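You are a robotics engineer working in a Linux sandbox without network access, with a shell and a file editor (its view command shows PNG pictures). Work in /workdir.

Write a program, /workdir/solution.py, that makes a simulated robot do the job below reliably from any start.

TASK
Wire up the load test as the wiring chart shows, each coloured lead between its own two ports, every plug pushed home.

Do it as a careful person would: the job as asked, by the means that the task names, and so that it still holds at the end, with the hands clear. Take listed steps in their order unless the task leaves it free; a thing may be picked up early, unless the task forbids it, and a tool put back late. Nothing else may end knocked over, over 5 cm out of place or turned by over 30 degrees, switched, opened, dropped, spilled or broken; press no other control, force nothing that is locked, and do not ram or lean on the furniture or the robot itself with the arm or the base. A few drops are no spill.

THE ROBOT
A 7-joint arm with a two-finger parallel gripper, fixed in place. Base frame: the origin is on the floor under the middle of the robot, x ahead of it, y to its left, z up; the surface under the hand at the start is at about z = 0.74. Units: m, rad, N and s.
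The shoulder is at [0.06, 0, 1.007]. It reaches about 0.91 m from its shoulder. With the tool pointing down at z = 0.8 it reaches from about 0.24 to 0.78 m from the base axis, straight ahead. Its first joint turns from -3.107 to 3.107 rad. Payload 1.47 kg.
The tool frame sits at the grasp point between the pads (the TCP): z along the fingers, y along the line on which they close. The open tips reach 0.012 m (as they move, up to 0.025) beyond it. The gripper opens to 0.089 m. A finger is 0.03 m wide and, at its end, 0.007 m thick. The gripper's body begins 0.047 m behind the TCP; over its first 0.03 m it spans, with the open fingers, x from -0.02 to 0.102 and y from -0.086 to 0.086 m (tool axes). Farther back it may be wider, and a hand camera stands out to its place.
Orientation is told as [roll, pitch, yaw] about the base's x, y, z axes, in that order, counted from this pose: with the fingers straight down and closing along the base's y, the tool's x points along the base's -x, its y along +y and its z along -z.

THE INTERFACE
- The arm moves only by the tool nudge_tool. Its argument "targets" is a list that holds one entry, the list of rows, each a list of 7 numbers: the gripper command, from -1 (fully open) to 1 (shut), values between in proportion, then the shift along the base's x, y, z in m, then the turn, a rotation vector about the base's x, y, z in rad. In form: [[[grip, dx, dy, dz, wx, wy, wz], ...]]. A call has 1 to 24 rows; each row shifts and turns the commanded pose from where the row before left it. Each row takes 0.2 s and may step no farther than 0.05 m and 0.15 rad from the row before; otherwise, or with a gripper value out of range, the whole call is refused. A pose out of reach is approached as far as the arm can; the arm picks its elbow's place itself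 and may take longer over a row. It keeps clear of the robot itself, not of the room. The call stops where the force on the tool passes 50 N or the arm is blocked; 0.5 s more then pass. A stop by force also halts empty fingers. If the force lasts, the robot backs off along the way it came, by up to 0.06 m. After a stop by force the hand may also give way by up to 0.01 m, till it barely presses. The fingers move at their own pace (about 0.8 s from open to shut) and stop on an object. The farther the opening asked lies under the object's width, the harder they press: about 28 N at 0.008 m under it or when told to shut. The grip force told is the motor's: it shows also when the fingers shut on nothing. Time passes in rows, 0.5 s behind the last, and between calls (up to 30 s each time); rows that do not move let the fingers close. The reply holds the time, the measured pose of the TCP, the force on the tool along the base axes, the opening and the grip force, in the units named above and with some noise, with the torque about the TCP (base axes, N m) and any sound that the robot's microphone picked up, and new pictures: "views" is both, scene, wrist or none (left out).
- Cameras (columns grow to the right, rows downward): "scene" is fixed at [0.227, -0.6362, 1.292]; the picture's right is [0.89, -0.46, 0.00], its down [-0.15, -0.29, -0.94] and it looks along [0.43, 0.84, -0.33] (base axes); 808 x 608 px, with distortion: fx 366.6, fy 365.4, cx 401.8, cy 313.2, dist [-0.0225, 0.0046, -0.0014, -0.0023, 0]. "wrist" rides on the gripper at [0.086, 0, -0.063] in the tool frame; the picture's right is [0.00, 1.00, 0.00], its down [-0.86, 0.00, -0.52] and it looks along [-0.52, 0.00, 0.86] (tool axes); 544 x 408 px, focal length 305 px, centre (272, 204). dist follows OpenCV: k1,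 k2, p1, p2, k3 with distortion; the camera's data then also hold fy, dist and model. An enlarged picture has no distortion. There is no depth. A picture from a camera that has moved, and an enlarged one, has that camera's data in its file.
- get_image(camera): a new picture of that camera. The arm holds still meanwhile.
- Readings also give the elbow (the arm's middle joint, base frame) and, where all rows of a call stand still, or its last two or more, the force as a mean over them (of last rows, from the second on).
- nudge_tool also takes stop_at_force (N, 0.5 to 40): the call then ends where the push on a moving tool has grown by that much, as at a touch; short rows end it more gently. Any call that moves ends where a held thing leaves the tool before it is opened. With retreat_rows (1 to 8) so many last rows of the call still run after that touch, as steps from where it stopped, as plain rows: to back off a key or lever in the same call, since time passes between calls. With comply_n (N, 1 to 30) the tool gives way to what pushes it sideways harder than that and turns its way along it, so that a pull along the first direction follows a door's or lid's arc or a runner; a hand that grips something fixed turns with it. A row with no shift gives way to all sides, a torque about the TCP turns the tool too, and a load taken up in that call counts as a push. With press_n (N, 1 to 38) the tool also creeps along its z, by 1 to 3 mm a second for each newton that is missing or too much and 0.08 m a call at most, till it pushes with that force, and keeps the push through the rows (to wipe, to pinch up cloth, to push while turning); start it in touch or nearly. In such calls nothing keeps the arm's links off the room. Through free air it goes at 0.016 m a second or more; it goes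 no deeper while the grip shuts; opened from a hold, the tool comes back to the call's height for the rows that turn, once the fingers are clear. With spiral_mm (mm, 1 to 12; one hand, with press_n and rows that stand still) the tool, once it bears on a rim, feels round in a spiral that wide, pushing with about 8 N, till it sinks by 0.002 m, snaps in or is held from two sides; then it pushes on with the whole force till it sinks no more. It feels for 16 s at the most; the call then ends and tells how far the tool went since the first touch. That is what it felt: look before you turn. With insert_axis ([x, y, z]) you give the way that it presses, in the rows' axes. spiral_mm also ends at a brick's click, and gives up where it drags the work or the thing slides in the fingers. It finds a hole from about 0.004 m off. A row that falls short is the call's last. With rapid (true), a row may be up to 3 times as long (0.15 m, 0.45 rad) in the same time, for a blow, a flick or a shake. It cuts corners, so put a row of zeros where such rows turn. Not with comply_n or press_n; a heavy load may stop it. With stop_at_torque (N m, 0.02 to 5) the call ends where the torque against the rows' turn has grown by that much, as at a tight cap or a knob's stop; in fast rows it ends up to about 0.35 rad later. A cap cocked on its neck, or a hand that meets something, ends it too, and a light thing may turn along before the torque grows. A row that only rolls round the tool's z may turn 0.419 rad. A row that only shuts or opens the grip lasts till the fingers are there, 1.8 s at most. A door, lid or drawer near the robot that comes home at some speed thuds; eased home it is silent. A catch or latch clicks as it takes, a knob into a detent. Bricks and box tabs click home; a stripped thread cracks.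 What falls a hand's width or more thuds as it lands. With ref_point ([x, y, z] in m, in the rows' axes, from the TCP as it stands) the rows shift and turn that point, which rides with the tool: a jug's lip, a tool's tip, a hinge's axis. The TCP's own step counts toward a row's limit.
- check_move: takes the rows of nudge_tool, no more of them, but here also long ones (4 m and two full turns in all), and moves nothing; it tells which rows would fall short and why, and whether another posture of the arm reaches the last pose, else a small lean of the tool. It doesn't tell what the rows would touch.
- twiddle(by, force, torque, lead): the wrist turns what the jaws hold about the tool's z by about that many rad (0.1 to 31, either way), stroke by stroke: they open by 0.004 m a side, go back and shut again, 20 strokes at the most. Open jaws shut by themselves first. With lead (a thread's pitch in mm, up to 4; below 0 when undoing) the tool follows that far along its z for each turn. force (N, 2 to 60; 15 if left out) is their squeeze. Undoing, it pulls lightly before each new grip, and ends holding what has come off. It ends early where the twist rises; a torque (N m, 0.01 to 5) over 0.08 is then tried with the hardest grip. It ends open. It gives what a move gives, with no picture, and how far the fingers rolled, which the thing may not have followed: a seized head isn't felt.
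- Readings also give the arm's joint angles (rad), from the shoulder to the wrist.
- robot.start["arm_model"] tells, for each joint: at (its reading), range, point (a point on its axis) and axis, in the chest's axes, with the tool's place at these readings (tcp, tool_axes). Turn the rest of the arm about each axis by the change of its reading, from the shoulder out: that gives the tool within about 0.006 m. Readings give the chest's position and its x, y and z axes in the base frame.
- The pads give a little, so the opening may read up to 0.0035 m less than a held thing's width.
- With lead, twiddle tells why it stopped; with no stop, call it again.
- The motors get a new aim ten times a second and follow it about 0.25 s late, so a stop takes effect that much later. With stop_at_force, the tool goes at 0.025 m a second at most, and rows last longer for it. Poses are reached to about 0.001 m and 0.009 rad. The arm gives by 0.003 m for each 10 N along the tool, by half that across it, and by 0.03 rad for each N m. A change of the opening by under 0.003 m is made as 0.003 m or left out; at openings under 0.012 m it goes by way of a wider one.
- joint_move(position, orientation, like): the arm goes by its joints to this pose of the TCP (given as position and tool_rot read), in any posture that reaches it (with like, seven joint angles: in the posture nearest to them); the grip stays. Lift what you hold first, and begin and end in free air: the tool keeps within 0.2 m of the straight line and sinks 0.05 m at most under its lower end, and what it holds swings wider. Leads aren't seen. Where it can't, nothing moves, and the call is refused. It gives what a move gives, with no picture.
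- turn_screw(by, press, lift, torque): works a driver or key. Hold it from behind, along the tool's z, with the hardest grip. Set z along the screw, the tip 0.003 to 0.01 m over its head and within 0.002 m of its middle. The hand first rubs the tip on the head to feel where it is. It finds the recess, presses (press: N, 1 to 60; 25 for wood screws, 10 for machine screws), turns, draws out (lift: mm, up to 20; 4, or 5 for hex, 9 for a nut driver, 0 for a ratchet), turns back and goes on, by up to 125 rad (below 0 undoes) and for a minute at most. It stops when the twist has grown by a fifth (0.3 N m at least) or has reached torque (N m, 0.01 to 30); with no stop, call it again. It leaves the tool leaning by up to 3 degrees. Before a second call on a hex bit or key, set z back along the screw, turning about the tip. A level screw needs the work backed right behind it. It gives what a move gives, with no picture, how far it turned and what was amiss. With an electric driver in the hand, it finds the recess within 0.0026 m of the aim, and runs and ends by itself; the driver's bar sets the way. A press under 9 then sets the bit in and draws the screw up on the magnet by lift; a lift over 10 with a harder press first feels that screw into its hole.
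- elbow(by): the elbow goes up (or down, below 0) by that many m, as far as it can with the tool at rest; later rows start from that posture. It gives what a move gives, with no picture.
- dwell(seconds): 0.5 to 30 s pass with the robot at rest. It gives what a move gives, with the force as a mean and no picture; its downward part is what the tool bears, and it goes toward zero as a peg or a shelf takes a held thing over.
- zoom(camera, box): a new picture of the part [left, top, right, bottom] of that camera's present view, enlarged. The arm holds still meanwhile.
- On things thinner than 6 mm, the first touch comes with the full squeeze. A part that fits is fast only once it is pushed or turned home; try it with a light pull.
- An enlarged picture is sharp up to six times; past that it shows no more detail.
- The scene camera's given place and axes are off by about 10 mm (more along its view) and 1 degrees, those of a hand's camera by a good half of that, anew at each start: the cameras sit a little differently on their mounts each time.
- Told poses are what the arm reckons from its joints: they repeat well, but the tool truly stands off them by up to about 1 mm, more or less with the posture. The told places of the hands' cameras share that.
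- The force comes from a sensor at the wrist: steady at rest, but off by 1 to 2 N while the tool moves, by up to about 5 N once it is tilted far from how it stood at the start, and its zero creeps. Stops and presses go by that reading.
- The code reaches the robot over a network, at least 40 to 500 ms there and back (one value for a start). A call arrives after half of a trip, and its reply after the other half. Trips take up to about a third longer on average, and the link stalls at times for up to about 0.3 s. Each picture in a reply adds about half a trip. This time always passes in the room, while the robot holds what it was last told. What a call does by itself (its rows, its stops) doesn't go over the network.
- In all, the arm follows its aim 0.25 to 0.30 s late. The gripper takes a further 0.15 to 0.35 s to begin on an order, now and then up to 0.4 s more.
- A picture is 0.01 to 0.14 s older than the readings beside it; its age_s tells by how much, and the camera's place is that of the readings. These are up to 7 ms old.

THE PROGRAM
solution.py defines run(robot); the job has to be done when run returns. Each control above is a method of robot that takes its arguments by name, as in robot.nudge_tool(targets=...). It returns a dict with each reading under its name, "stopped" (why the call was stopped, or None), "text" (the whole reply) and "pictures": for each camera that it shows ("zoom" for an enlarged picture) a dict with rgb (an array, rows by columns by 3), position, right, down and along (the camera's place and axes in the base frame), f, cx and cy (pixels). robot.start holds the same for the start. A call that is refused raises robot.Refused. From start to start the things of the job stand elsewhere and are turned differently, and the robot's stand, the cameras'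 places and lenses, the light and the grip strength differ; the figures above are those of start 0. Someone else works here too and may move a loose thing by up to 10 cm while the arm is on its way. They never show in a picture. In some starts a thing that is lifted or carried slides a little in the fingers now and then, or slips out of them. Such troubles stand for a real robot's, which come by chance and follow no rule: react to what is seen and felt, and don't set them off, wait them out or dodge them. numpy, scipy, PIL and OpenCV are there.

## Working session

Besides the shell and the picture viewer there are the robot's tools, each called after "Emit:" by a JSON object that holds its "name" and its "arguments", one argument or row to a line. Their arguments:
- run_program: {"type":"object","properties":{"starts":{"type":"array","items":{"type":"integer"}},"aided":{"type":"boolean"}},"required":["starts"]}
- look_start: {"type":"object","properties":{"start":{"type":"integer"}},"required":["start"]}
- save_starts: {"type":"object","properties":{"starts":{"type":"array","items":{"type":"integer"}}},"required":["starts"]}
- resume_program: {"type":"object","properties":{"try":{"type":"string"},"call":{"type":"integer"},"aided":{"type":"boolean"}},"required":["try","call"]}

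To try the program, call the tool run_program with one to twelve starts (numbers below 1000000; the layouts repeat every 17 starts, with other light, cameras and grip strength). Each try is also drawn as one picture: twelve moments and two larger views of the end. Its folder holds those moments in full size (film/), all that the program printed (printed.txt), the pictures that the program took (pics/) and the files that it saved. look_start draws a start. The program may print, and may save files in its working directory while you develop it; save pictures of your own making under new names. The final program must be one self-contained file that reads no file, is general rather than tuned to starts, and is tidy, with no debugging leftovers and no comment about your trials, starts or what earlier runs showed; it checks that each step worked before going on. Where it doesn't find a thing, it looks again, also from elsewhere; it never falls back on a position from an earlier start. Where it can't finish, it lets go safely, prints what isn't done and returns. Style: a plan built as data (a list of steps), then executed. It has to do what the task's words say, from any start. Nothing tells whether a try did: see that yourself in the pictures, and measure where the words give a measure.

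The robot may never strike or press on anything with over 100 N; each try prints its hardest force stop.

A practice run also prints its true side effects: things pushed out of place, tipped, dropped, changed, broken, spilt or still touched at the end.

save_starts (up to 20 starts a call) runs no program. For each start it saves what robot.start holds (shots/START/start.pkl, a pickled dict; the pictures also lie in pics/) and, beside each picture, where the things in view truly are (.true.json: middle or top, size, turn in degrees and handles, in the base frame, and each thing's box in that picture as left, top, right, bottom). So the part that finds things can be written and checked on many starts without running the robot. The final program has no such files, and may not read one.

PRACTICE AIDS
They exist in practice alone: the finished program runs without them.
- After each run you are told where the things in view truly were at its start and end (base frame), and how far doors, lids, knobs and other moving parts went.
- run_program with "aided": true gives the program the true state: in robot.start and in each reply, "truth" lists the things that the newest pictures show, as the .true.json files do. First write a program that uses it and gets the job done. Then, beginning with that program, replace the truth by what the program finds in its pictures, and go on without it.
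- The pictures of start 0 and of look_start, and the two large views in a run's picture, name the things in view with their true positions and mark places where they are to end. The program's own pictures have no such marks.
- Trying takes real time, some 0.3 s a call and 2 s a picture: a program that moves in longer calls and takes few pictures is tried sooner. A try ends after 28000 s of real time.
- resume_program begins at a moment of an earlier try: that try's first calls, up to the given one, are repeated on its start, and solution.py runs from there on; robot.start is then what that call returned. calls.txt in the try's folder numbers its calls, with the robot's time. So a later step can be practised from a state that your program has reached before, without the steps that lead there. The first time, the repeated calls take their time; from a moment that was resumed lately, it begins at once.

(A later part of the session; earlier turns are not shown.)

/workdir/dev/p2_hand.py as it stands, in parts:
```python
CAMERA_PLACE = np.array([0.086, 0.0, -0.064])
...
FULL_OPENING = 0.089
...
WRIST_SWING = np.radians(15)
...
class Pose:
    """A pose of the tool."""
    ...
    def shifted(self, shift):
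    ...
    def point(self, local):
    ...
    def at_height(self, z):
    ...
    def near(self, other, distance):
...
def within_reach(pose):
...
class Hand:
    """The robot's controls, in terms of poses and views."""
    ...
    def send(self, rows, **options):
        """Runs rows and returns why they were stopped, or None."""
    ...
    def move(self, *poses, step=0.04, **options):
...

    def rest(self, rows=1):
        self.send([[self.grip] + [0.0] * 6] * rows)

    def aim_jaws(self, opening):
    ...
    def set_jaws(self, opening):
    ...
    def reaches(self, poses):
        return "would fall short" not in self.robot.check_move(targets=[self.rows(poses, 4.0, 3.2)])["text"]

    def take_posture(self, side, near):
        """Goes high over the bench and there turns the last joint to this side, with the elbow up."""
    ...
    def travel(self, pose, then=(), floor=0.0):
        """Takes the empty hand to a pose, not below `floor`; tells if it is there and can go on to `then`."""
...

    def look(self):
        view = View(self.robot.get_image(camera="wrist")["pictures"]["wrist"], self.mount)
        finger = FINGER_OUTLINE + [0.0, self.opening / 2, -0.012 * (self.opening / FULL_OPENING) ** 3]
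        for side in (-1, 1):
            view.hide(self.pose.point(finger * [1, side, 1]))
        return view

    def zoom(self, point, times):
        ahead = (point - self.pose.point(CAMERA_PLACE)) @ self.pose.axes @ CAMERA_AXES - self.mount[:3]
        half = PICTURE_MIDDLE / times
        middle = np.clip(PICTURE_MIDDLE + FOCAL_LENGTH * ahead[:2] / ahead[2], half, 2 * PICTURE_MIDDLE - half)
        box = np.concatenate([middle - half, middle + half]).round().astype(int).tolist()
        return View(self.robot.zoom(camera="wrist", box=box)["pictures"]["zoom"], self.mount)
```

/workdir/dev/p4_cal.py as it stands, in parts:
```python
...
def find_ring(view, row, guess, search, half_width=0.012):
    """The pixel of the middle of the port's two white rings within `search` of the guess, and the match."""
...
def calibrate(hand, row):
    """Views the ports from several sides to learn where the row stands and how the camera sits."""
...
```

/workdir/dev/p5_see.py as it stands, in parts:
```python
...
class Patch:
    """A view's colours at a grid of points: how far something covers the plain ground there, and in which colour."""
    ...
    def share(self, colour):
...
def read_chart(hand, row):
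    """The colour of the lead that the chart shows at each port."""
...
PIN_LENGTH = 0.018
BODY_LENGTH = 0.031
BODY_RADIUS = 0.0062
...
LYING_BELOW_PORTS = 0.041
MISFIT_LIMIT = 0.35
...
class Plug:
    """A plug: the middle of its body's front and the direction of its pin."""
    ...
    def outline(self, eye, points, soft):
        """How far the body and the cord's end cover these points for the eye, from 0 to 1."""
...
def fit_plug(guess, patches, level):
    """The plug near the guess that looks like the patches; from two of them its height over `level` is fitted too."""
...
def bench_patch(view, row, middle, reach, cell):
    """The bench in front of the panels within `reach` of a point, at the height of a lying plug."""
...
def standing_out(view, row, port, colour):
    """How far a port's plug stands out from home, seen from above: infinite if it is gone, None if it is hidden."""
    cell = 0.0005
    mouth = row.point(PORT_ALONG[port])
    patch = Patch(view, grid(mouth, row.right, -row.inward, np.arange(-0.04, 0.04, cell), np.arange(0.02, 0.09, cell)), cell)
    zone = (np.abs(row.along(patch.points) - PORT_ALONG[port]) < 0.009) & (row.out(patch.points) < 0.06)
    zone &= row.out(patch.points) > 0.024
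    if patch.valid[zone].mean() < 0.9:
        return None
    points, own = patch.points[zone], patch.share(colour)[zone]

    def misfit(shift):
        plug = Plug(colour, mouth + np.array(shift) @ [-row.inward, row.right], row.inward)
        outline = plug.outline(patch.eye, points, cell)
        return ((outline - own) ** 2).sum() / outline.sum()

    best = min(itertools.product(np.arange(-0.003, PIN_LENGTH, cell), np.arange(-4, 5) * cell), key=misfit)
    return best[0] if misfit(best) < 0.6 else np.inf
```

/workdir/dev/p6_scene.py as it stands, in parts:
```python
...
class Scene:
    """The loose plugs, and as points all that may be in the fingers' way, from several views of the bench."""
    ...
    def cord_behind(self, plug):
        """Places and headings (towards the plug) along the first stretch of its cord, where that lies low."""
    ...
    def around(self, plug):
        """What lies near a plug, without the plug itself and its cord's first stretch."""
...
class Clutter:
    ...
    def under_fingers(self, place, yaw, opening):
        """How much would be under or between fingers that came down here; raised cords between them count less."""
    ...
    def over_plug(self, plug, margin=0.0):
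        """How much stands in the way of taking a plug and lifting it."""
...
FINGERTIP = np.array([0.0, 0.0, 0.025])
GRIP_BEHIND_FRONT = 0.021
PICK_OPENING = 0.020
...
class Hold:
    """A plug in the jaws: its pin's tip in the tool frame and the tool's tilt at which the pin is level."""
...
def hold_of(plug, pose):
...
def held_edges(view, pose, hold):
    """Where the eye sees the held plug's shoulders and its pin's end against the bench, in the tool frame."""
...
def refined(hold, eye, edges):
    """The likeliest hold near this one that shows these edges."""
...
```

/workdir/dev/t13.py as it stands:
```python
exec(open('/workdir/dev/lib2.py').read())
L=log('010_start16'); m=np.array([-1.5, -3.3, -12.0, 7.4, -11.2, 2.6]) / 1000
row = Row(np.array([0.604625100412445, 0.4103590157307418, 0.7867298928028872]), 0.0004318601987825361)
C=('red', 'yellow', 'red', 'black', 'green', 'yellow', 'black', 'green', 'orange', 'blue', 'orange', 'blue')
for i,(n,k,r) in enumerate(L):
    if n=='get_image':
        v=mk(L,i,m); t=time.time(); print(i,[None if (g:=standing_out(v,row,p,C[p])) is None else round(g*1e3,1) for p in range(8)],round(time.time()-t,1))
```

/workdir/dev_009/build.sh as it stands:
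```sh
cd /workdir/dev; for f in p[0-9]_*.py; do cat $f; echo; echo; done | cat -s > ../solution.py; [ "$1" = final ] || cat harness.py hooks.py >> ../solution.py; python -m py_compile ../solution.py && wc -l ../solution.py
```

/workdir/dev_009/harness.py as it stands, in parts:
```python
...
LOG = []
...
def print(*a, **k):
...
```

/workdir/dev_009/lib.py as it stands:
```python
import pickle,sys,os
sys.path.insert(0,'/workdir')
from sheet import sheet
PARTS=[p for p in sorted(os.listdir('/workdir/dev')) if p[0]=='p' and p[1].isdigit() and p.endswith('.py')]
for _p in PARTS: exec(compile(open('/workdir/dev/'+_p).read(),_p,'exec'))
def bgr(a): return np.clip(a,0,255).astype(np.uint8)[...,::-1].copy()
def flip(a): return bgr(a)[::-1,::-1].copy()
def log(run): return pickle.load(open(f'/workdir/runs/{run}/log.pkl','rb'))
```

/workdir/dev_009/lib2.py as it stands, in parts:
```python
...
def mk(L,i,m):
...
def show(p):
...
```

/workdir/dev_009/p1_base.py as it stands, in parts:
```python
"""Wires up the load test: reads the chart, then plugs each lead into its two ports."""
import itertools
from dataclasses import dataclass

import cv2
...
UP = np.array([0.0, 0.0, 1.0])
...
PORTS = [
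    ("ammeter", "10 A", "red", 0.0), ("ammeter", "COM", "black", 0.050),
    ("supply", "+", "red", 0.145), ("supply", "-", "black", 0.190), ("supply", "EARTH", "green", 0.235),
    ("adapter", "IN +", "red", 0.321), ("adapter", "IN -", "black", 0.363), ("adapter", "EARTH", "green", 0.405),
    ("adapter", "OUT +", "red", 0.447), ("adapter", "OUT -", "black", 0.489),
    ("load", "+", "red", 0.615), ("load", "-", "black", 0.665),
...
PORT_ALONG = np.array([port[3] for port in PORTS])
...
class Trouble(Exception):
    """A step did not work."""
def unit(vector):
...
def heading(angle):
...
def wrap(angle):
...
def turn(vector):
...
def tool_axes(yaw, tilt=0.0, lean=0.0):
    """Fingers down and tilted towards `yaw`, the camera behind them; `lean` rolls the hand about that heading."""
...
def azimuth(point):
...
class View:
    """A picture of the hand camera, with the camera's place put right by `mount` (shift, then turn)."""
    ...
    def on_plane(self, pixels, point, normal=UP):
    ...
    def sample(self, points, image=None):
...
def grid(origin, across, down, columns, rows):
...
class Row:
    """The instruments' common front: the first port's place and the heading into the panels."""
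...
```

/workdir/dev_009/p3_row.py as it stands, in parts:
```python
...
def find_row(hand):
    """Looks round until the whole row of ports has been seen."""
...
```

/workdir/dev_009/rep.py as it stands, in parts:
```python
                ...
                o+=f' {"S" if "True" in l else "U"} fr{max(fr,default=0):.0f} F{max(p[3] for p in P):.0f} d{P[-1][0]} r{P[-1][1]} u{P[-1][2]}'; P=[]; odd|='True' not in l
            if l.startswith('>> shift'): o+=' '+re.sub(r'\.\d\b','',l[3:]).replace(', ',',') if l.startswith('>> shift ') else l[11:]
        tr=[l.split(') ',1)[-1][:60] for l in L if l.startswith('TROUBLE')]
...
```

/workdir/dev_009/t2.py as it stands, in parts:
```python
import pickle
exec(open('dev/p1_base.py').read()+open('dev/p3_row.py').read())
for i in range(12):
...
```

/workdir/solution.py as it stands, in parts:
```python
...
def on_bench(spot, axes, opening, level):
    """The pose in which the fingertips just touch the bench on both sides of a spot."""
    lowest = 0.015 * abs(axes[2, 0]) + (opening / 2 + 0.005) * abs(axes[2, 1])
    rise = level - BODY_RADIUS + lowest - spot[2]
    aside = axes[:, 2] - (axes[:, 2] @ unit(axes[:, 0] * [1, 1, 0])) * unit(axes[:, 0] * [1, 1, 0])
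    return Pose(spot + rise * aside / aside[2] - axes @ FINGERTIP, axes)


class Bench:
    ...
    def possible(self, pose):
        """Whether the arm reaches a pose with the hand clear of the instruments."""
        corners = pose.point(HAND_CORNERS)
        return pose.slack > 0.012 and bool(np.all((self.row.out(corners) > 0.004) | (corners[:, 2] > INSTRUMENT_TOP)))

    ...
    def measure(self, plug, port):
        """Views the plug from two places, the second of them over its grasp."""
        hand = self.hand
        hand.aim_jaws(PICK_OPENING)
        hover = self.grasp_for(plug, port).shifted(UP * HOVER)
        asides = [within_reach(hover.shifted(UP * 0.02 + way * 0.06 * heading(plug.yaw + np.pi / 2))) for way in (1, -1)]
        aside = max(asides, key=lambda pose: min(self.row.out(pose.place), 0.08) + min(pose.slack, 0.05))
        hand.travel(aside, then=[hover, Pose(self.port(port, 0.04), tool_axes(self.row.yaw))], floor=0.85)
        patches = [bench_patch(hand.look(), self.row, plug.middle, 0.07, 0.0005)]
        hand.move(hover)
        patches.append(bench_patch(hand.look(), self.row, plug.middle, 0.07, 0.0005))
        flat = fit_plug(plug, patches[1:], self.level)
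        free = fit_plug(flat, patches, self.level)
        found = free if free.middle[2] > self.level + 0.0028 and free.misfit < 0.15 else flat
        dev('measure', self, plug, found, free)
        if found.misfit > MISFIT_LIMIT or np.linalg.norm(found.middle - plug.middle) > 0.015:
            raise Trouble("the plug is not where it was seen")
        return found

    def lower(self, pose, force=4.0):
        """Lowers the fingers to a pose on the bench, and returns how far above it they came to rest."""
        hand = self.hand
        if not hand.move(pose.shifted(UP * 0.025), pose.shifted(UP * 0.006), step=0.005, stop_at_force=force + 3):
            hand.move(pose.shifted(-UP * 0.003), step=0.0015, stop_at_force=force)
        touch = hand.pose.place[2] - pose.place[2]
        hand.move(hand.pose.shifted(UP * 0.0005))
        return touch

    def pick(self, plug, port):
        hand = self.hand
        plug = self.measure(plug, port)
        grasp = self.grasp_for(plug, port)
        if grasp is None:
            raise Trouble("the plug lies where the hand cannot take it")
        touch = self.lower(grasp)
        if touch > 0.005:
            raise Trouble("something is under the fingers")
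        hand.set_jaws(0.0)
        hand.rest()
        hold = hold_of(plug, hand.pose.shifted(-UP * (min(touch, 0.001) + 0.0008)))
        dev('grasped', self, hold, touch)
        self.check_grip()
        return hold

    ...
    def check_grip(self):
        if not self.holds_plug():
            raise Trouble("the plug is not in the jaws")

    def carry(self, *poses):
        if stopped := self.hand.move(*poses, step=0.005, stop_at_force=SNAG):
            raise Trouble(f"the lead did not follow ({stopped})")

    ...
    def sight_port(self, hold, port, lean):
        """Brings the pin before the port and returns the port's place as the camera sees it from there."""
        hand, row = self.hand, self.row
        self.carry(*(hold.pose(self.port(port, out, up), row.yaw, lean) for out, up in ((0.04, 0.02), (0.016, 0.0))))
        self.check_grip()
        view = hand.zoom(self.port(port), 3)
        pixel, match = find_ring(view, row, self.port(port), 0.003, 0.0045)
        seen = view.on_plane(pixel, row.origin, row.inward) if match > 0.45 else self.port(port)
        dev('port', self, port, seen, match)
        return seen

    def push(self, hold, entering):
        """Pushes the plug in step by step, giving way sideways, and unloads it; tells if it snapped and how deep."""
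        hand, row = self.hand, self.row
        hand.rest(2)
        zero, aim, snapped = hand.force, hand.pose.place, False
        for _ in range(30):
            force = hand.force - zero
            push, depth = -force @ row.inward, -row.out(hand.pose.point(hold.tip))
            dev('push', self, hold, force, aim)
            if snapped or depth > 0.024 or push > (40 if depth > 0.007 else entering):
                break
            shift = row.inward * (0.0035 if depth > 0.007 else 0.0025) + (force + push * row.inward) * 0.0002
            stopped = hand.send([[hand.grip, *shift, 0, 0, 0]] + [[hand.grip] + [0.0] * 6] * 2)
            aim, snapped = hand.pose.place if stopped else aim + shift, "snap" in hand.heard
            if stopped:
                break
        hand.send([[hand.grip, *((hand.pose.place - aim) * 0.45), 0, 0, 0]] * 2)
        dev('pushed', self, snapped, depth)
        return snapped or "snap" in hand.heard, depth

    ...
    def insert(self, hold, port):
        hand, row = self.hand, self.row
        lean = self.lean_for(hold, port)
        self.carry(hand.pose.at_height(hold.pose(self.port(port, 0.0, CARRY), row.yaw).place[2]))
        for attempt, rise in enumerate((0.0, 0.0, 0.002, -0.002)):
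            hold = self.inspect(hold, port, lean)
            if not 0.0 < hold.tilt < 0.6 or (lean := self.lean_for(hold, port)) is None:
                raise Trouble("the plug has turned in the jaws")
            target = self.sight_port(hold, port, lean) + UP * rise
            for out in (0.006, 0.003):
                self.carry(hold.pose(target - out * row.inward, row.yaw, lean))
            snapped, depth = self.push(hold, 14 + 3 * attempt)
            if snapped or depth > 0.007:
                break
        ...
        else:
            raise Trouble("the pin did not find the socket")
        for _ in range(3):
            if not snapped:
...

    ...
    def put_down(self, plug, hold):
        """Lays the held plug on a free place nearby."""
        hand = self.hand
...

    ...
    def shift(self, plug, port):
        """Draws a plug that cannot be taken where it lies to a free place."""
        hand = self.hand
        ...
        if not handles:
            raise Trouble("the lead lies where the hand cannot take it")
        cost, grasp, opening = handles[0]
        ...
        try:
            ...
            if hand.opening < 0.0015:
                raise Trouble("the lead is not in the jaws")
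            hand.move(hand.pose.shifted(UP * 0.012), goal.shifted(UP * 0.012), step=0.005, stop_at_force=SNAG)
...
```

```bash
cd /workdir; cat >> dev/t13.py <<'E'
ims=[]
for i in (2,43):
  v=mk(L,i,m); z=View(L[i+1][2]['pictures']['zoom'],m)
  for p in (2,3,4):
    cell=.0005; mouth=row.point(PORT_ALONG[p])
    G=grid(mouth, row.right, -row.inward, np.arange(-0.012, 0.012, cell/4), np.arange(-0.005, 0.06, cell/4))
    im=bgr(z.sample(G)); o=Plug('red',mouth,row.inward).outline(z.place,G,.0001)
    cs,_=cv2.findContours((o>.5).astype(np.uint8),cv2.RETR_LIST,cv2.CHAIN_APPROX_NONE); cv2.drawContours(im,cs,-1,(255,255,0),1)
    ims.append(im)
  for p in (2,3):
    mouth=row.point(PORT_ALONG[p])
    pa=Patch(v, grid(mouth, row.right, -row.inward, np.arange(-0.04, 0.04, cell), np.arange(0.02, 0.09, cell)), cell)
    im=np.full_like(ims[0],128); im[200:]=cv2.resize(show(pa)[:80,56:104],(192,320),interpolation=0)[:im.shape[0]-200,:im.shape[1]]; ims.append(im)
cv2.imwrite('v/a.png',np.hstack(ims))
E
python dev/t13.py >/dev/null;  grep -h check_move -A1 runs/*/out.txt | head -8 | cut -c1-400; grep -l check_move runs/*/calls.txt | head -3
```

```text
runs/004_start16/calls.txt
```

View /workdir/v/a.png

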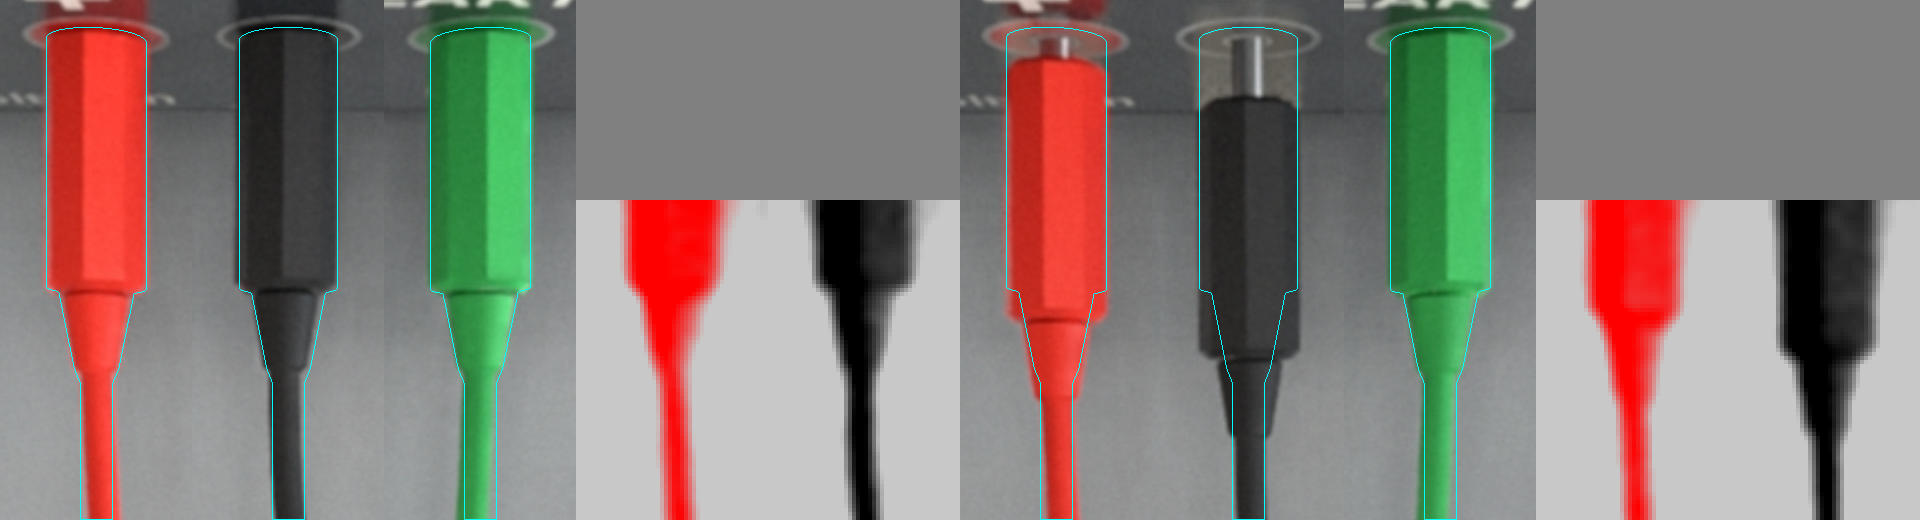

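```bash
cd /workdir; python - <<'E'
def sub(f,a,b):
    s=open(f).read(); assert s.count(a)==1,(f,a,s.count(a)); open(f,'w').write(s.replace(a,b))
sub('dev/p5_see.py','points, own = patch.points[zone], patch.share(colour)[zone]','points, own = patch.points[zone], patch.share(colour)[zone] > 0.15')
f='dev/p2_hand.py'
sub(f,'''    def look(self):
        view = View(self.robot.get_image(camera="wrist")["pictures"]["wrist"], self.mount)
''','''    def view(self, picture):
        view = View(picture, self.mount)
''')
sub(f,'''    def zoom(self, point, times):''','''    def look(self):
        return self.view(self.robot.get_image(camera="wrist")["pictures"]["wrist"])

    def zoom(self, point, times):''')
sub(f,'''View(self.robot.zoom(camera="wrist", box=box)["pictures"]["zoom"], self.mount)''','''self.view(self.robot.zoom(camera="wrist", box=box)["pictures"]["zoom"])''')
s=open('dev/t13.py').read().split('ims=[]')[0].replace("n=='get_image'","n in('get_image','zoom')").replace("v=mk(L,i,m)","v=mk(L,i,m) if n!='zoom' else View(r['pictures']['zoom'],m)").replace('round(g*1e3,1)','round(float(g)*1e3,1)')
open('dev/t13.py','w').write(s)
E
python dev/t13.py; grep -i -B1 -A3 "short\|reach" runs/004_start16/printed.txt runs/004_start16/out.txt 2>/dev/null | head -20 | cut -c1-400
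```

```text
2 [inf, inf, -1.0, -0.5, -1.0, inf, inf, None] 0.5
3 [None, None, -0.5, -0.5, -1.0, None, None, None] 0.2
5 [inf, inf, -1.0, -0.5, -1.5, inf, inf, None] 0.5
6 [None, None, -0.5, -0.5, -1.0, None, None, None] 0.3
8 [inf, inf, -0.5, 0.0, -0.5, inf, inf, inf] 0.5
9 [None, None, 0.0, -0.5, -0.5, None, None, None] 0.3
43 [inf, inf, 2.5, 8.0, -1.0, inf, inf, None] 0.5
44 [None, None, 3.0, 8.0, -0.5, None, None, None] 0.2
46 [inf, inf, 2.5, 8.0, -2.0, inf, inf, None] 0.5
47 [None, None, 2.5, 8.0, -1.0, None, None, None] 0.2
49 [inf, inf, 2.5, 8.0, -1.0, inf, inf, inf] 0.5
50 [None, None, 3.0, 7.5, -0.5, None, None, None] 0.2
runs/004_start16/printed.txt-CHECK [([0.5, 0.2, 0.8], 30, 15), ([0.5, 0.2, 0.8], 60, 15), ([0.5, 0.2, 0.8], 90, 15)] 
runs/004_start16/printed.txt:    {'stopped': None, 'text': 'would fall short: row 3 (row 3: joint 7 at its end (1 is at the shoulder); short by 0.0 m and 0.436 rad; another posture of the arm reaches the last pose)', 'would fall short': 'row 3 (row 3: joint 7 at its end (1 is at the shoulder); short by 0.0 m and 0.436 rad; another posture of the arm reaches the last pose)'} 0.20486879348754883
runs/004_start16/printed.txt-CHECK [([0.5, 0.2, 0.8], 0, 15), ([0.5, 0, 0.8], 0, 15), ([0.5, -0.2, 0.8], 0, 15), ([0.5, -0.4, 0.8], 0, 15), ([0.5, -0.55, 0.8], 0, 15)] 
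runs/004_start16/printed.txt:    {'stopped': None, 'text': 'would fall short: row 4, 5 (row 4: joint 7 at its end (1 is at the shoulder); short by 0.061 m and 0.0 rad; another posture of the arm reaches the last pose)', 'would fall short': 'row 4, 5 (row 4: joint 7 at its end (1 is at the shoulder); short by 0.061 m and 0.0 rad; another posture of the arm reaches the last pose)'} 0.352471828460693
runs/004_start16/printed.txt-CHECK [([0.5, 0.2, 0.8], 0, 15), ([0.85, 0.2, 0.8], 0, 15)] 
runs/004_start16/printed.txt:    {'stopped': None, 'text': 'would fall short: row 2 (row 2: the arm is stretched; short by 0.032 m and 0.0 rad; no clear posture reaches the last pose from here; it does with the tool turned by [0.0, -0.524, 0.0] rad about the base axes)', 'would fall short': 'row 2 (row 2: the arm is stretched; short by 0.032 m and 0.0 rad; no clear posture reaches the last pose fr
runs/004_start16/printed.txt-CHECK [([0.5, 0.2, 0.8], 0, 15)] 
runs/004_start16/printed.txt:    {'stopped': None, 'text': 'every row is in reach', 'every row is in reach': ''} 0.10663890838623047
runs/004_start16/printed.txt- move [0.5  0.2  0.82] -> [0.4992, 0.1994, 0.8196] [0.002, -0.262, 0.346] F [-0.5, -0.7, -1.7] 0.0888 None 4.3 0.6
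runs/004_start16/printed.txt-    q [0.482, 0.159, -0.052, 2.424, -0.042, 0.298, -3.019] [0.148, 0.0432, 1.2882] [6.283, 0.0]
runs/004_start16/printed.txt- move [0.5  0.2  0.82] -> [0.4999, 0.2005, 0.8205] [-0.004, -0.265, 0.702] F [-0.1, -1.1, -1.0] 0.0888 None 5.6 0.6
```

```bash
cd /workdir; sed -i 's/\[self.rows(poses, 4.0, 3.2)\])\["text"\]/[self.rows(poses, 4.0, 3.2)])/' dev/p2_hand.py
cat > dev/p7_job.py <<'E'
HOVER = 0.055
CARRY = 0.035
SNAG = 7.0
FULL_PUSH = 40.0
HOME_WITHIN = 0.0016
INSTRUMENT_TOP = 0.89
HAND_CORNERS = np.array([[x, side * y, z] for side in (-1, 1) for x, y, z in (
    (-0.022, 0.088, -0.045), (0.104, 0.088, -0.045), (-0.03, 0.088, -0.10), (0.12, 0.04, -0.064),
    (-0.016, 0.04, -0.02), (0.016, 0.04, -0.02), (-0.015, 0.02, 0.025), (0.015, 0.02, 0.025))])


def on_bench(spot, axes, opening, level):
    """The pose in which the fingertips just touch the bench on both sides of a spot."""
    lowest = 0.015 * abs(axes[2, 0]) + (opening / 2 + 0.005) * abs(axes[2, 1])
    rise = level - BODY_RADIUS + lowest - spot[2]
    ahead = unit(axes[:, 0] * [1, 1, 0])
    aside = axes[:, 2] - (axes[:, 2] @ ahead) * ahead
    return Pose(spot + rise * aside / aside[2] - axes @ FINGERTIP, axes)


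class Bench:
    """The work at the bench. `seated` holds the colour of the plug in each filled port."""

    def __init__(self, hand, row):
        self.hand, self.row = hand, row
        self.level = row.origin[2] - LYING_BELOW_PORTS
        self.seated = {}
        self.handled = []
        self.scene = None

    def port(self, index, out=0.0, up=0.0):
        return self.row.point(PORT_ALONG[index], out, up)

    def possible(self, pose):
        """Whether the arm reaches a pose with the hand clear of the instruments."""
        corners = pose.point(HAND_CORNERS)
        return pose.slack > 0.012 and np.all((self.row.out(corners) > 0.004) | (corners[:, 2] > INSTRUMENT_TOP))

    def from_near_end(self, stops):
        """Stops that are listed from left to right, in the order that begins near the hand."""
        return stops[::1 if self.row.along(self.hand.pose.place) < PORT_ALONG[-1] / 2 else -1]

    def look_down_from(self, eye):
        hand = self.hand
        twist = hand.side * max(hand.side * wrap(self.row.yaw - azimuth(eye)), -0.9 * WRIST_SWING)
        axes = tool_axes(azimuth(eye) + twist, np.radians(-6))
        hand.aim_jaws(FULL_OPENING)
        hand.travel(within_reach(Pose(eye - axes @ CAMERA_PLACE, axes)), floor=0.93)

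    def survey(self, variant):
        """Maps the bench from six places; each variant uses other places."""
        row = self.row
        stations = np.array([(-0.04, 0.20), (0.10, 0.27), (0.26, 0.19), (0.42, 0.27), (0.58, 0.19), (0.72, 0.26)])
        stations += [(0.0, 0.0), (0.07, -0.07), (-0.07, -0.07), (0.08, 0.05), (-0.08, 0.05)][variant % 5]
        patches = []
        for along, out in self.from_near_end(stations):
            self.look_down_from(row.point(along, out, 0.28))
            view = self.hand.look()
            patches.append(bench_patch(view, row, row.point(row.along(view.place), 0.15), 0.27, 0.001))
        self.scene = Scene(patches, row, self.seated)

    def lean_for(self, hold, port):
        """The least lean of the hand with which the arm can push a plug in, or None."""
        for lean in np.radians([0, 8, -8, 16, -16, 24, -24]):
            if hold.pose(self.port(port, -0.035), self.row.yaw, lean).slack > 0.015:
                return lean
        return None

    def showing(self, hold, port, lean):
        """The pose that holds a plug in front of its port with the pin dipped towards the bench."""
        return within_reach(hold.pose(self.port(port, 0.10, CARRY), self.row.yaw, lean, hold.tilt + np.radians(12)))

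    def route(self, plug, port):
        """The poses from the most upright grasp of a plug to its port; empty if the arm cannot take it there."""
        for tilt, lean in sorted(itertools.product([8, 12, 16, 20, 24], [0, 5, -5, 10, -10]),
                                 key=lambda angles: angles[0] + 2 * abs(angles[1])):
            axes = tool_axes(plug.yaw, max(np.radians(tilt) + np.arcsin(plug.axis[2]), 0.0), np.radians(lean))
            spot = plug.front - GRIP_BEHIND_FRONT * plug.axis
            grasp = on_bench(spot, axes, PICK_OPENING, max(self.level, spot[2] - 0.004))
            hold = hold_of(plug, grasp)
            twists = grasp.twist, hold.pose(self.port(port), self.row.yaw).twist
            one_side = min(max(twists), -min(twists)) < 2 * WRIST_SWING and np.ptp(twists) < 2.4
            if one_side and self.possible(grasp) and (lean := self.lean_for(hold, port)) is not None:
                pushed = hold.pose(self.port(port, -0.03), self.row.yaw, lean)
                return [grasp, grasp.shifted(UP * HOVER), self.showing(hold, port, lean), pushed]
        return []

    def measure(self, plug, port):
        """Views the plug from two places, the second of them over its grasp."""
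        hand = self.hand
        route = self.route(plug, port)
        hover = route[0].shifted(UP * HOVER)
        asides = [within_reach(hover.shifted(UP * 0.02 + heading(plug.yaw + np.pi / 2) * way)) for way in (0.06, -0.06)]
        aside = max(asides, key=lambda pose: min(self.row.out(pose.place), 0.08) + min(pose.slack, 0.05))
        hand.aim_jaws(PICK_OPENING)
        if not hand.travel(aside, then=[hover, *route], floor=0.85):
            raise Trouble("the arm cannot take the plug from where it lies")
        patches = [bench_patch(hand.look(), self.row, plug.middle, 0.07, 0.0005)]
        hand.move(hover)
        patches.append(bench_patch(hand.look(), self.row, plug.middle, 0.07, 0.0005))
        flat = fit_plug(plug, patches[1:], self.level)
        free = fit_plug(flat, patches, self.level)
        found = free if free.middle[2] > self.level + 0.0028 and free.misfit < 0.15 else flat
        if found.misfit > MISFIT_LIMIT or np.linalg.norm(found.middle - plug.middle) > 0.015:
            raise Trouble("the plug is not where it was seen")
        return found

    def lower(self, pose, force=4.0):
        """Lowers the fingers to a pose on the bench, and returns how far above it they came to rest."""
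        hand = self.hand
        if not hand.move(pose.shifted(UP * 0.025), pose.shifted(UP * 0.006), step=0.005, stop_at_force=force + 3):
            hand.move(pose.shifted(-UP * 0.003), step=0.0015, stop_at_force=force)
        touch = hand.pose.place[2] - pose.place[2]
        hand.move(hand.pose.shifted(UP * 0.0005))
        return touch

    def pick(self, plug, port):
        hand = self.hand
        plug = self.measure(plug, port)
        route = self.route(plug, port)
        if not route:
            raise Trouble("the arm cannot take the plug from where it lies")
        touch = self.lower(route[0])
        if touch > 0.005:
            raise Trouble("something is under the fingers")
        hand.set_jaws(0.0)
        hand.rest()
        self.check_grip()
        return hold_of(plug, hand.pose.shifted(-UP * (min(touch, 0.001) + 0.0008)))

    def holds_plug(self):
        return 0.0105 < self.hand.opening < 0.0142

    def check_grip(self):
        if not self.holds_plug():
            raise Trouble("the plug is not in the jaws")

    def carry(self, *poses, within=0.006):
        if self.hand.move(*poses, step=0.005, stop_at_force=SNAG):
            raise Trouble("the lead did not follow")
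        if not self.hand.pose.near(poses[-1], within):
            raise Trouble("the hand did not arrive")
        self.check_grip()

    def let_go(self):
        """Opens the jaws a little and rises, away from the panels."""
        hand = self.hand
        hand.set_jaws(min(hand.opening + 0.008, PICK_OPENING))
        away = max(0.06 - self.row.out(hand.pose.place), 0.0) * -self.row.inward
        hand.move(hand.pose.shifted(UP * 0.03 + away / 3), step=0.005, stop_at_force=SNAG)
        hand.move(hand.pose.shifted(away).at_height(max(hand.pose.place[2], 0.87)), step=0.02)

    def inspect(self, hold, port, lean):
        """Sees how the plug sits in the jaws."""
        hand = self.hand
        self.carry(self.showing(hold, port, lean))
        view = hand.zoom(hand.pose.point(hold.tip * [0.8, 0, 1]), 3)
        edges = held_edges(view, hand.pose, hold)
        return refined(hold, (view.place - hand.pose.place) @ hand.pose.axes, edges) if edges else hold

    def sight_port(self, hold, port, lean):
        """Brings the pin before the port and returns the port's place as the camera sees it from there."""
        hand, row = self.hand, self.row
        self.carry(*(hold.pose(self.port(port, out, up), row.yaw, lean) for out, up in ((0.04, 0.02), (0.016, 0.0))))
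        view = hand.zoom(self.port(port), 3)
        pixel, match = find_ring(view, row, self.port(port), 0.003, 0.0045)
        return view.on_plane(pixel, row.origin, row.inward) if match > 0.45 else self.port(port)

    def push(self, hold, entering):
        """Pushes the plug in step by step, giving way sideways, and unloads it; tells if it snapped and how deep."""
        hand, row = self.hand, self.row
        hand.rest(2)
        zero, aim, snapped = hand.force, hand.pose.place, False
        for _ in range(30):
            force = hand.force - zero
            push, depth = -force @ row.inward, -row.out(hand.pose.point(hold.tip))
            if snapped or depth > 0.024 or push > (FULL_PUSH if depth > 0.007 else entering):
                break
            shift = row.inward * (0.0035 if depth > 0.007 else 0.0025) + (force + push * row.inward) * 0.0002
            stopped = hand.nudge(shift, 0 * shift, 0 * shift)
            aim, snapped = hand.pose.place if stopped else aim + shift, "snap" in hand.heard
            if stopped:
                break
        hand.nudge(*[(hand.pose.place - aim) * 0.45] * 2)
        return snapped or "snap" in hand.heard, depth

    def at_port(self, port, gap, tilt):
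        """The hold and the pose for gripping a plug that stands out of its port by `gap`."""
        axis = Hold(np.zeros(3), tilt).axis
        hold = Hold(FINGERTIP + axis * (PIN_LENGTH + GRIP_BEHIND_FRONT) + 0.0045 * np.cross(axis, [0, -1, 0]), tilt)
        lean = self.lean_for(hold, port) or 0.0
        return hold, hold.pose(self.port(port, gap - PIN_LENGTH), self.row.yaw, lean)

    def push_again(self, hold, pose):
        """Grips a plug that is part way in afresh, so that it lies as the socket holds it, and pushes."""
        hand = self.hand
        hand.set_jaws(0.018)
        hand.move(pose, step=0.003, stop_at_force=SNAG)
        if not hand.pose.near(pose, 0.004):
            raise Trouble("something is in the fingers' way")
        hand.set_jaws(0.0)
        self.check_grip()
        return self.push(hold, FULL_PUSH)[0]

    def insert(self, hold, port):
        """Takes the held plug into its port and tells whether it snapped home."""
        hand, row = self.hand, self.row
        lean = self.lean_for(hold, port) or 0.0
        self.carry(hand.pose.at_height(hold.pose(self.port(port, 0.0, CARRY), row.yaw).place[2]))
        for attempt, rise in enumerate((0.0, 0.0, 0.002, -0.002)):
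            hold = self.inspect(hold, port, lean)
            if not 0.0 < hold.tilt < 0.6 or (lean := self.lean_for(hold, port)) is None:
                raise Trouble("the plug has turned in the jaws")
            target = self.sight_port(hold, port, lean) + UP * rise
            for out in (0.006, 0.003):
                self.carry(hold.pose(target - out * row.inward, row.yaw, lean), within=0.003)
            snapped, depth = self.push(hold, 14 + 3 * attempt)
            if snapped:
                return True
            if depth > 0.007:
                regrip = self.at_port(port, 0.007, max(hold.tilt, np.radians(8)))
                return any(self.push_again(*regrip) for _ in range(3))
            ray = unit(hold.tip - CAMERA_PLACE)
            hold = Hold(hold.tip + ray * (0.0015 - depth) / (hand.pose.axes @ ray @ row.inward), hold.tilt)
            self.carry(hand.pose.shifted(-0.02 * row.inward))
        raise Trouble("the pin did not find the socket")

    def plug_in(self, plug, port):
        try:
            hold = self.pick(plug, port)
            try:
                self.insert(hold, port)
            except Trouble:
                if self.holds_plug():
                    self.put_down(plug, hold)
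                raise
            self.seated[port] = plug.colour
        finally:
            self.let_go()

    def check_ports(self):
        """Looks at each filled port from above and returns how far its plug stands out; forgets those that fell out."""
        gaps = {}
        for port in self.from_near_end(sorted(self.seated)):
            for aside in (0.0, 0.03, -0.03):
                self.look_down_from(self.port(port, 0.07, 0.25) + aside * self.row.right)
                gaps[port] = standing_out(self.hand.zoom(self.port(port, 0.04), 2.5), self.row, port, self.seated[port])
                if gaps[port] is not None and gaps[port] < np.inf:
                    break
            if gaps[port] == np.inf:
                del self.seated[port]
        return {port: gaps[port] or 0.0 for port in self.seated}

    def press_home(self, port, gap):
        """Pushes home a plug that stands out of its port."""
        hold, pose = self.at_port(port, gap, np.radians(8))
        self.hand.aim_jaws(0.018)
        above = pose.shifted(UP * 0.04 - 0.015 * self.row.inward)
        if not self.hand.travel(above, then=[pose.shifted(0.025 * self.row.inward)], floor=0.93):
            raise Trouble("the arm does not reach the plug")
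        try:
            self.push_again(hold, pose)
        finally:
            self.let_go()

    def free_place(self, plug, clutter, port, reach):
        """Where within `reach` of its place the plug could best lie to be taken next."""
        options = []
        twist = wrap(plug.yaw - self.row.yaw)
        yaws = {plug.yaw - np.clip(twist - np.clip(twist, -limit, limit), -1.7, 1.7) for limit in (0.0, 0.6)}
        for radius, bearing, yaw in itertools.product(np.linspace(0.0, reach, 7), np.arange(16) * np.pi / 8, yaws):
            middle = plug.middle * [1, 1, 0] + radius * heading(bearing) + UP * self.level
            lying = Plug(plug.colour, middle + heading(yaw) * BODY_LENGTH / 2, heading(yaw))
            out, off = self.row.out(middle), abs(self.row.along(middle) - PORT_ALONG[port])
            crossed = sum(clutter.under_fingers(spot, yaw, 0.0) > 8 for spot in np.linspace(plug.middle, middle, 6)[2:])
            cost = (clutter.over_plug(lying, 0.002) + 0.3 * clutter.over_plug(lying, 0.01) + 3 * crossed + 100 * radius
                    + 30 * off + 1000 * max(0.075 - out, out - 0.19, 0.0))
            options.append((cost, lying))
        options.sort(key=lambda option: option[0])
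        return next((lying for _, lying in options if self.route(lying, port)), options[0][1])

    def put_down(self, plug, hold):
        """Lays the held plug on a free place nearby."""
        hand = self.hand
        axis = unit(hand.pose.axes @ hold.axis * [1, 1, 0])
        held = Plug(plug.colour, hand.pose.point(hold.tip) - axis * PIN_LENGTH, axis)
        port = int(np.abs(PORT_ALONG - self.row.along(held.middle)).argmin())
        route = self.route(self.free_place(held, self.scene.around(plug), port, 0.08), port)
        pose = route[0] if route else on_bench(held.middle, hand.pose.axes, 0.0, self.level)
        hand.move(pose.at_height(hand.pose.place[2]), step=0.005, stop_at_force=SNAG)
        self.lower(hand.pose.at_height(pose.place[2]))

    def handle(self, plug, clutter):
        """The freest grasp on a plug or its cord, and the opening for it; places handled before count less."""
        spots = [(plug.front - behind * plug.axis, plug.yaw, 0.021) for behind in (0.02, 0.01, 0.03, 0.0, 0.04)]
        spots += [(place, yaw, 0.014) for place, yaw in self.scene.cord_behind(plug)[1:]]
        angles = (3, 0), (12, 0), (25, 0), (3, 15), (3, -15), (20, 20), (20, -20)
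        options = []
        for (place, yaw, opening), (tilt, lean) in itertools.product(spots, angles):
            pose = on_bench(place, tool_axes(yaw, np.radians(tilt), np.radians(lean)), opening, self.level)
            if self.possible(pose) and (opening > 0.02 or not lean):
                close, wide = (clutter.under_fingers(place, yaw, opening + margin) for margin in (0.0, 0.008))
                repeats = sum(np.linalg.norm(pose.place - other) < 0.012 for other in self.handled)
                cost = close + 0.2 * wide + 100 * np.linalg.norm(place - plug.middle) + 0.3 * (tilt + abs(lean))
                options.append((cost + 20 * repeats, pose, opening))
        if not options:
            raise Trouble("the lead lies where the hand cannot take it")
        return min(options, key=lambda option: option[0])[1:]

    def shift(self, plug, port):
        """Draws a plug that cannot be taken where it lies to a free place."""
        hand = self.hand
        clutter = self.scene.around(plug)
        grasp, opening = self.handle(plug, clutter)
        self.handled.append(grasp.place)
        lying = self.free_place(plug, clutter, port, 0.10)
        spin = turn(UP * wrap(lying.yaw - plug.yaw))
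        goal = within_reach(Pose(lying.middle + spin @ (grasp.place - plug.middle), spin @ grasp.axes))
        hover = grasp.shifted(UP * HOVER)
        hand.aim_jaws(opening)
        hand.travel(hover, then=[grasp, goal], floor=0.85)
        if not hand.pose.near(hover, 0.01):
            raise Trouble("the arm does not reach the lead")
        try:
            if self.lower(grasp, 6.0) > 0.006:
                raise Trouble("something is under the fingers")
            hand.set_jaws(0.0)
            if hand.opening < 0.0015:
                raise Trouble("the lead is not in the jaws")
            hand.move(hand.pose.shifted(UP * 0.012), goal.shifted(UP * 0.012), step=0.005, stop_at_force=SNAG)
            self.lower(hand.pose.at_height(goal.place[2] + 0.002))
        finally:
            self.let_go()
E
cat > dev/p8_plan.py <<'E'
CORD_LENGTH = 0.46
CLUTTER_ALLOWED = 5
CLUTTER_PER_SHIFT = 9
MOST_ROUNDS = 60


@dataclass
class Step:
    """A plug of this colour is to be pushed home in this port."""
    port: int
    colour: str
    done: bool = False
    shifts: int = 0
    setbacks: int = 0
    presses: int = 0

    def __str__(self):
        return f"the {self.colour} lead in the {PORTS[self.port][0]}'s {PORTS[self.port][1]} port"


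def make_plan(chart):
    return [Step(port, colour) for port, colour in enumerate(chart)]


def cord_path(start, start_way, end, end_way):
    """Points of a smooth curve as long as a cord that leaves its two ends in these directions."""
    t = np.linspace(0, 1, 60)[:, None]
    curves = [(1 - t) ** 3 * start + 3 * (1 - t) ** 2 * t * (start + pull * start_way)
              + 3 * (1 - t) * t ** 2 * (end + pull * end_way) + t ** 3 * end for pull in np.arange(0.02, 0.36, 0.01)]
    return min(curves, key=lambda curve: abs(np.linalg.norm(np.diff(curve, axis=0), axis=1).sum() - CORD_LENGTH))


def effort(bench, plug, port, twin):
    """How awkward it is to put this plug into this port now, and for the plugs that its cord will then cover."""
    row = bench.row
    others = [other for other in bench.scene.plugs if other is not plug]
    mate = next((other for other in others if other.colour == plug.colour), None)
    far_end = (bench.port(twin, 0.041), -row.inward) if twin in bench.seated else ((mate or plug).rear, -(mate or plug).axis)
    path = cord_path(bench.port(port, 0.041), -row.inward, *far_end)[:30 if mate else None]
    path = np.concatenate([np.linspace(bench.port(port), path[0], 6), path])
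    cost = 2 * abs(row.along(plug.middle) - PORT_ALONG[port])
    for other in others:
        gap = np.linalg.norm(path[:, None, :2] - np.linspace(other.tip, other.rear, 7)[:, :2], axis=-1).min()
        cost += np.clip((0.04 - gap) / 0.025, 0, 1)
    crossing = mate and (row.along(mate.middle) - row.along(plug.middle)) * (twin - port) < 0
    return cost + 0.7 * bool(crossing)


def easiest(bench, plan):
    """The open step to do next, its plug and whether that can be taken where it lies; None if no plug is seen."""
    options = []
    for step, twin in itertools.permutations(plan, 2):
        if step.colour != twin.colour or step.port in bench.seated:
            continue
        for plug in (plug for plug in bench.scene.plugs if plug.colour == step.colour):
            allowed = CLUTTER_ALLOWED + CLUTTER_PER_SHIFT * step.shifts
            free = bench.scene.around(plug).over_plug(plug) <= allowed and step.setbacks < 2 * (step.shifts + 1)
            direct = free and bool(bench.route(plug, step.port))
            cost = effort(bench, plug, step.port, twin.port) + 0.9 * (not direct) + 0.3 * step.setbacks
            options.append((cost + 0.1 * step.shifts * (not direct), step, plug, direct))
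    return min(options, key=lambda option: option[0])[1:] if options else None


def advance(bench, step, plug, direct):
    """Plugs in, or first draws the plug clear."""
    try:
        if direct:
            bench.plug_in(plug, step.port)
        else:
            step.shifts += 1
            bench.shift(plug, step.port)
    except Trouble:
        step.setbacks += 1


def confirm(bench, plan):
    """Marks the steps whose plugs are seen to be home, and presses the others again; tells if it pressed any."""
    gaps = bench.check_ports()
    for step in plan:
        step.done = gaps.get(step.port, np.inf) < HOME_WITHIN
    loose = [step for step in plan if step.port in gaps and not step.done and step.presses < 3]
    for step in loose:
        step.presses += 1
        with suppress(Trouble):
            bench.press_home(step.port, gaps[step.port])
    return bool(loose)


def execute(bench, plan):
    """Does the steps in the order that the lie of the leads favours, looking at the bench anew before each."""
    blind = 0
    for _ in range(MOST_ROUNDS):
        if len(bench.seated) == len(plan):
            if not confirm(bench, plan) and len(bench.seated) == len(plan):
                return
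            continue
        bench.survey(blind)
        choice = easiest(bench, plan)
        blind = 0 if choice else blind + 1
        if choice:
            advance(bench, *choice)
        elif blind == 5:
            break
    if confirm(bench, plan):
        confirm(bench, plan)


def run(robot):
    hand, plan = Hand(robot), []
    try:
        hand.take_posture(hand.side, hand.pose.place)
        bench = Bench(hand, calibrate(hand, find_row(hand)))
        plan = make_plan(read_chart(hand, bench.row))
        execute(bench, plan)
        hand.take_posture(hand.side, hand.pose.place)
    except (Trouble, robot.Refused) as trouble:
        print(f"Stopped: {trouble}")
    if not plan:
        print("Not done: no lead is plugged in.")
    for step in plan:
        if not step.done:
            print(f"Not done, or not confirmed: {step}.")
E
python - <<'E'
def sub(f,a,b):
    s=open(f).read(); assert s.count(a)==1,(f,a,s.count(a)); open(f,'w').write(s.replace(a,b))
sub('dev/p1_base.py','import itertools\n','import itertools\nfrom contextlib import suppress\n')
sub('dev/p2_hand.py','''    def rest(self, rows=1):
        self.send([[self.grip] + [0.0] * 6] * rows)
''','''    def nudge(self, *shifts):
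        """Shifts the commanded pose, which under load lies ahead of the measured one."""
        return self.send([[self.grip, *map(float, shift), 0.0, 0.0, 0.0] for shift in shifts])

    def rest(self, rows=1):
        self.nudge(*np.zeros((rows, 3)))
''')
E
cat > dev/hooks.py <<'E'


EVENTS = []
_S = {}
_mm = lambda v: np.round(np.asarray(v) * 1000, 1).tolist()
_deg = lambda x: round(float(np.degrees(x)), 1)
def _rc(p):
    b = _S['bench']; return _mm([b.row.along(p), b.row.out(p), p[2] - b.level])
def _event(tag, **info):
    EVENTS.append((tag, len(LOG), info)); _pickle.dump(EVENTS, open('events.pkl', 'wb'))
def _wrap(owner, name, before=None, after=None, trouble=False):
    f = getattr(owner, name) if owner else globals()[name]
    def g(*a, **k):
        if before: before(*a)
        try:
            r = f(*a, **k)
        except Trouble as e:
            if trouble: print('TROUBLE (x)', e)
            raise
        if after: after(r, *a)
        return r
    setattr(owner, name, g) if owner else globals().__setitem__(name, g)
def _init(r, b, hand, row):
    _S['bench'] = b
    print('>> row', row.origin.tolist(), row.yaw, 'mount', _mm(hand.mount)); _event('row', origin=row.origin, yaw=row.yaw, mount=hand.mount)
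_wrap(Bench, '__init__', after=_init)
def _scene(r, b, v):
    sc = b.scene
    print('>> scene', len(sc.plugs), '+', len(b.seated), [(p.colour[:3], *np.round(_rc(p.middle)[:2]).astype(int).tolist(), round(float(p.misfit), 2), round(sc.around(p).over_plug(p))) for p in sc.plugs])
    _event('scene', seated=dict(b.seated), plugs=[(p.colour, p.front, p.axis) for p in sc.plugs])
_wrap(Bench, 'survey', after=_scene)
_wrap(None, 'easiest', after=lambda r, *a: r or print('NOTHING SEEN'))
_wrap(None, 'advance', before=lambda b, s, p, d: print('STEP', (s.colour, s.port), 'plug_in' if d else 'shift', 0))
for _n in ('plug_in', 'shift'): _wrap(Bench, _n, trouble=True)
_wrap(Bench, 'press_home', before=lambda b, p, g: print('STEP', (b.seated[p], p), 'press', g), trouble=True)
_wrap(Bench, 'measure', after=lambda f, b, p, port: print('>> measure', _rc(f.middle), 'yaw %.0f misfit %.2f moved %.1f' % (_deg(wrap(f.yaw - b.row.yaw)), f.misfit, np.linalg.norm(f.middle - p.middle) * 1e3)))
_wrap(Bench, 'lower', after=lambda t, *a: (_S.update(touch=t), print('>> touch', _mm(t))))
_wrap(Bench, 'pick', after=lambda h, b, *a: print('>> grasped dz', _mm(_S['touch']), 'tip', _mm(h.tip), 'tilt', _deg(h.tilt), 'open', b.hand.opening))
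_wrap(None, 'held_edges', after=lambda r, *a: _S.update(edges=len(r)))
_wrap(Bench, 'inspect', after=lambda s, b, h, *a: (print('>> inspect', _S['edges'], _mm(s.tip - h.tip), _deg(s.tilt - h.tilt)), _event('inspect', tip=h.tip, tilt=h.tilt, place=b.hand.pose.place, axes=b.hand.pose.axes)))
_wrap(None, 'find_ring', after=lambda r, *a: _S.update(match=r[1]))
def _port(seen, b, h, port, lean):
    _S['port'] = seen; e = seen - b.port(port); print('>> port r %.1f u %.1f match %.2f' % (e @ b.row.right * 1e3, e[2] * 1e3, _S['match'])); _event('port')
_wrap(Bench, 'sight_port', after=_port)
_wrap(Bench, 'at_port', before=lambda b, port, *a: _S.update(port=b.port(port)))
def _nudged(r, hand, *shifts):
    if 'hold' not in _S: return
    if len(shifts) == 2 and _S['zero'] is None: _S['zero'] = hand.force
    elif len(shifts) == 2: return
    row = _S['bench'].row; e = hand.pose.point(_S['hold'].tip) - _S['port']; f = hand.force - _S['zero']
    print('>> push d %.1f r %.1f u %.1f  F %.1f r %.1f u %.1f' % (e @ row.inward * 1e3, e @ row.right * 1e3, e[2] * 1e3, -f @ row.inward, f @ row.right, f[2]), hand.heard)
_wrap(Hand, 'nudge', after=_nudged)
_wrap(Bench, 'push', before=lambda b, h, e: _S.update(hold=h, zero=None), after=lambda r, *a: (_S.pop('hold'), print('>> pushed', r[0], _mm(r[1]))))
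_wrap(Bench, 'handle', after=lambda r, b, p, c: _S.update(handle=(_mm((r[0].place - p.front) @ p.axis), r[1], round(c.over_plug(p)))))
_wrap(Bench, 'free_place', after=lambda l, b, p, *a: print('>> shift', _rc(p.middle)[:2], _deg(wrap(p.yaw - b.row.yaw)), '->', _rc(l.middle)[:2], _deg(wrap(l.yaw - b.row.yaw)), _S.pop('handle', 'putdown')))
_wrap(None, 'standing_out', after=lambda r, v, row, p, c: (r is None or r > .0012) and print('>> standing', p, r))
_wrap(Bench, 'check_ports', after=lambda r, b: print('SEATED', len(r), 'gaps', [round(g * 1e3, 1) for _, g in sorted((k, float(v)) for k, v in r.items())]))
E
python - <<'E'
s=open('/workdir/dev/rep.py').read()
s=s.replace("r'SEATED \\d+|NOTHING","r'SEATED .*|Stopped.*|Not done.*|NOTHING")
s=s.replace("            if l.startswith('>> shift'):","            if l.startswith('>> touch') and odd: o+=' dz'+l[9:]\n            if l.startswith('>> shift'):")
open('/workdir/dev/rep.py','w').write(s)
E
cat > dev/t14.py <<'E'
exec(open('/workdir/dev/lib.py').read())
row=Row(np.array([.6,.41,.787]),0.); b=Bench(None,row)
h,p=b.at_port(3,.007,np.radians(8)); f=p.point(FINGERTIP); print(row.out(f),f[2]-.787,h)
E
python dev/t14.py; bash dev/build.sh
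```

```text
0.028000000000000025 0.0044999999999999485 Hold(tip=array([-0.03799418,  0.        ,  0.03488396]), tilt=np.float64(0.13962634015954636))
1302 ../solution.py
```

```bash
cd /workdir; sed -i 's/0.0045 \* np.cross(axis, \[0, -1, 0\])/0.0045 * np.cross(axis, [0, 1, 0])/' dev/p7_job.py; python dev/t14.py; cat > dev/x2.py <<'E'
def run(robot):
    hand = Hand(robot)
    hand.mount = np.array([-1.5, -3.3, -12.0, 7.4, -11.2, 2.6]) / 1000
    row = Row(np.array([0.604625100412445, 0.4103590157307418, 0.7867298928028872]), 0.0004318601987825361)
    bench = Bench(hand, row)
    plan = make_plan(('red', 'yellow', 'red', 'black', 'green', 'yellow', 'black', 'green', 'orange', 'blue', 'orange', 'blue'))
    bench.seated = {2: 'red', 3: 'black', 4: 'green', 9: 'blue', 10: 'orange'}
    print(confirm(bench, plan)); print(confirm(bench, plan)); print(plan)
    bench.survey(0)
    advance(bench, *easiest(bench, plan))
E
cd dev; (for f in p[0-9]_*.py x2.py harness.py hooks.py; do cat $f; echo; echo; done) > ../solution.py; python -m py_compile ../solution.py; tail -3 ../runs/010_start16/calls.txt
```

```text
0.028000000000000025 -0.0045000000000000595 Hold(tip=array([-0.03924673,  0.        ,  0.02597154]), tilt=np.float64(0.13962634015954636))
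245 386.3 s nudge_tool
246 386.4 s get_image
247 386.7 s zoom
```

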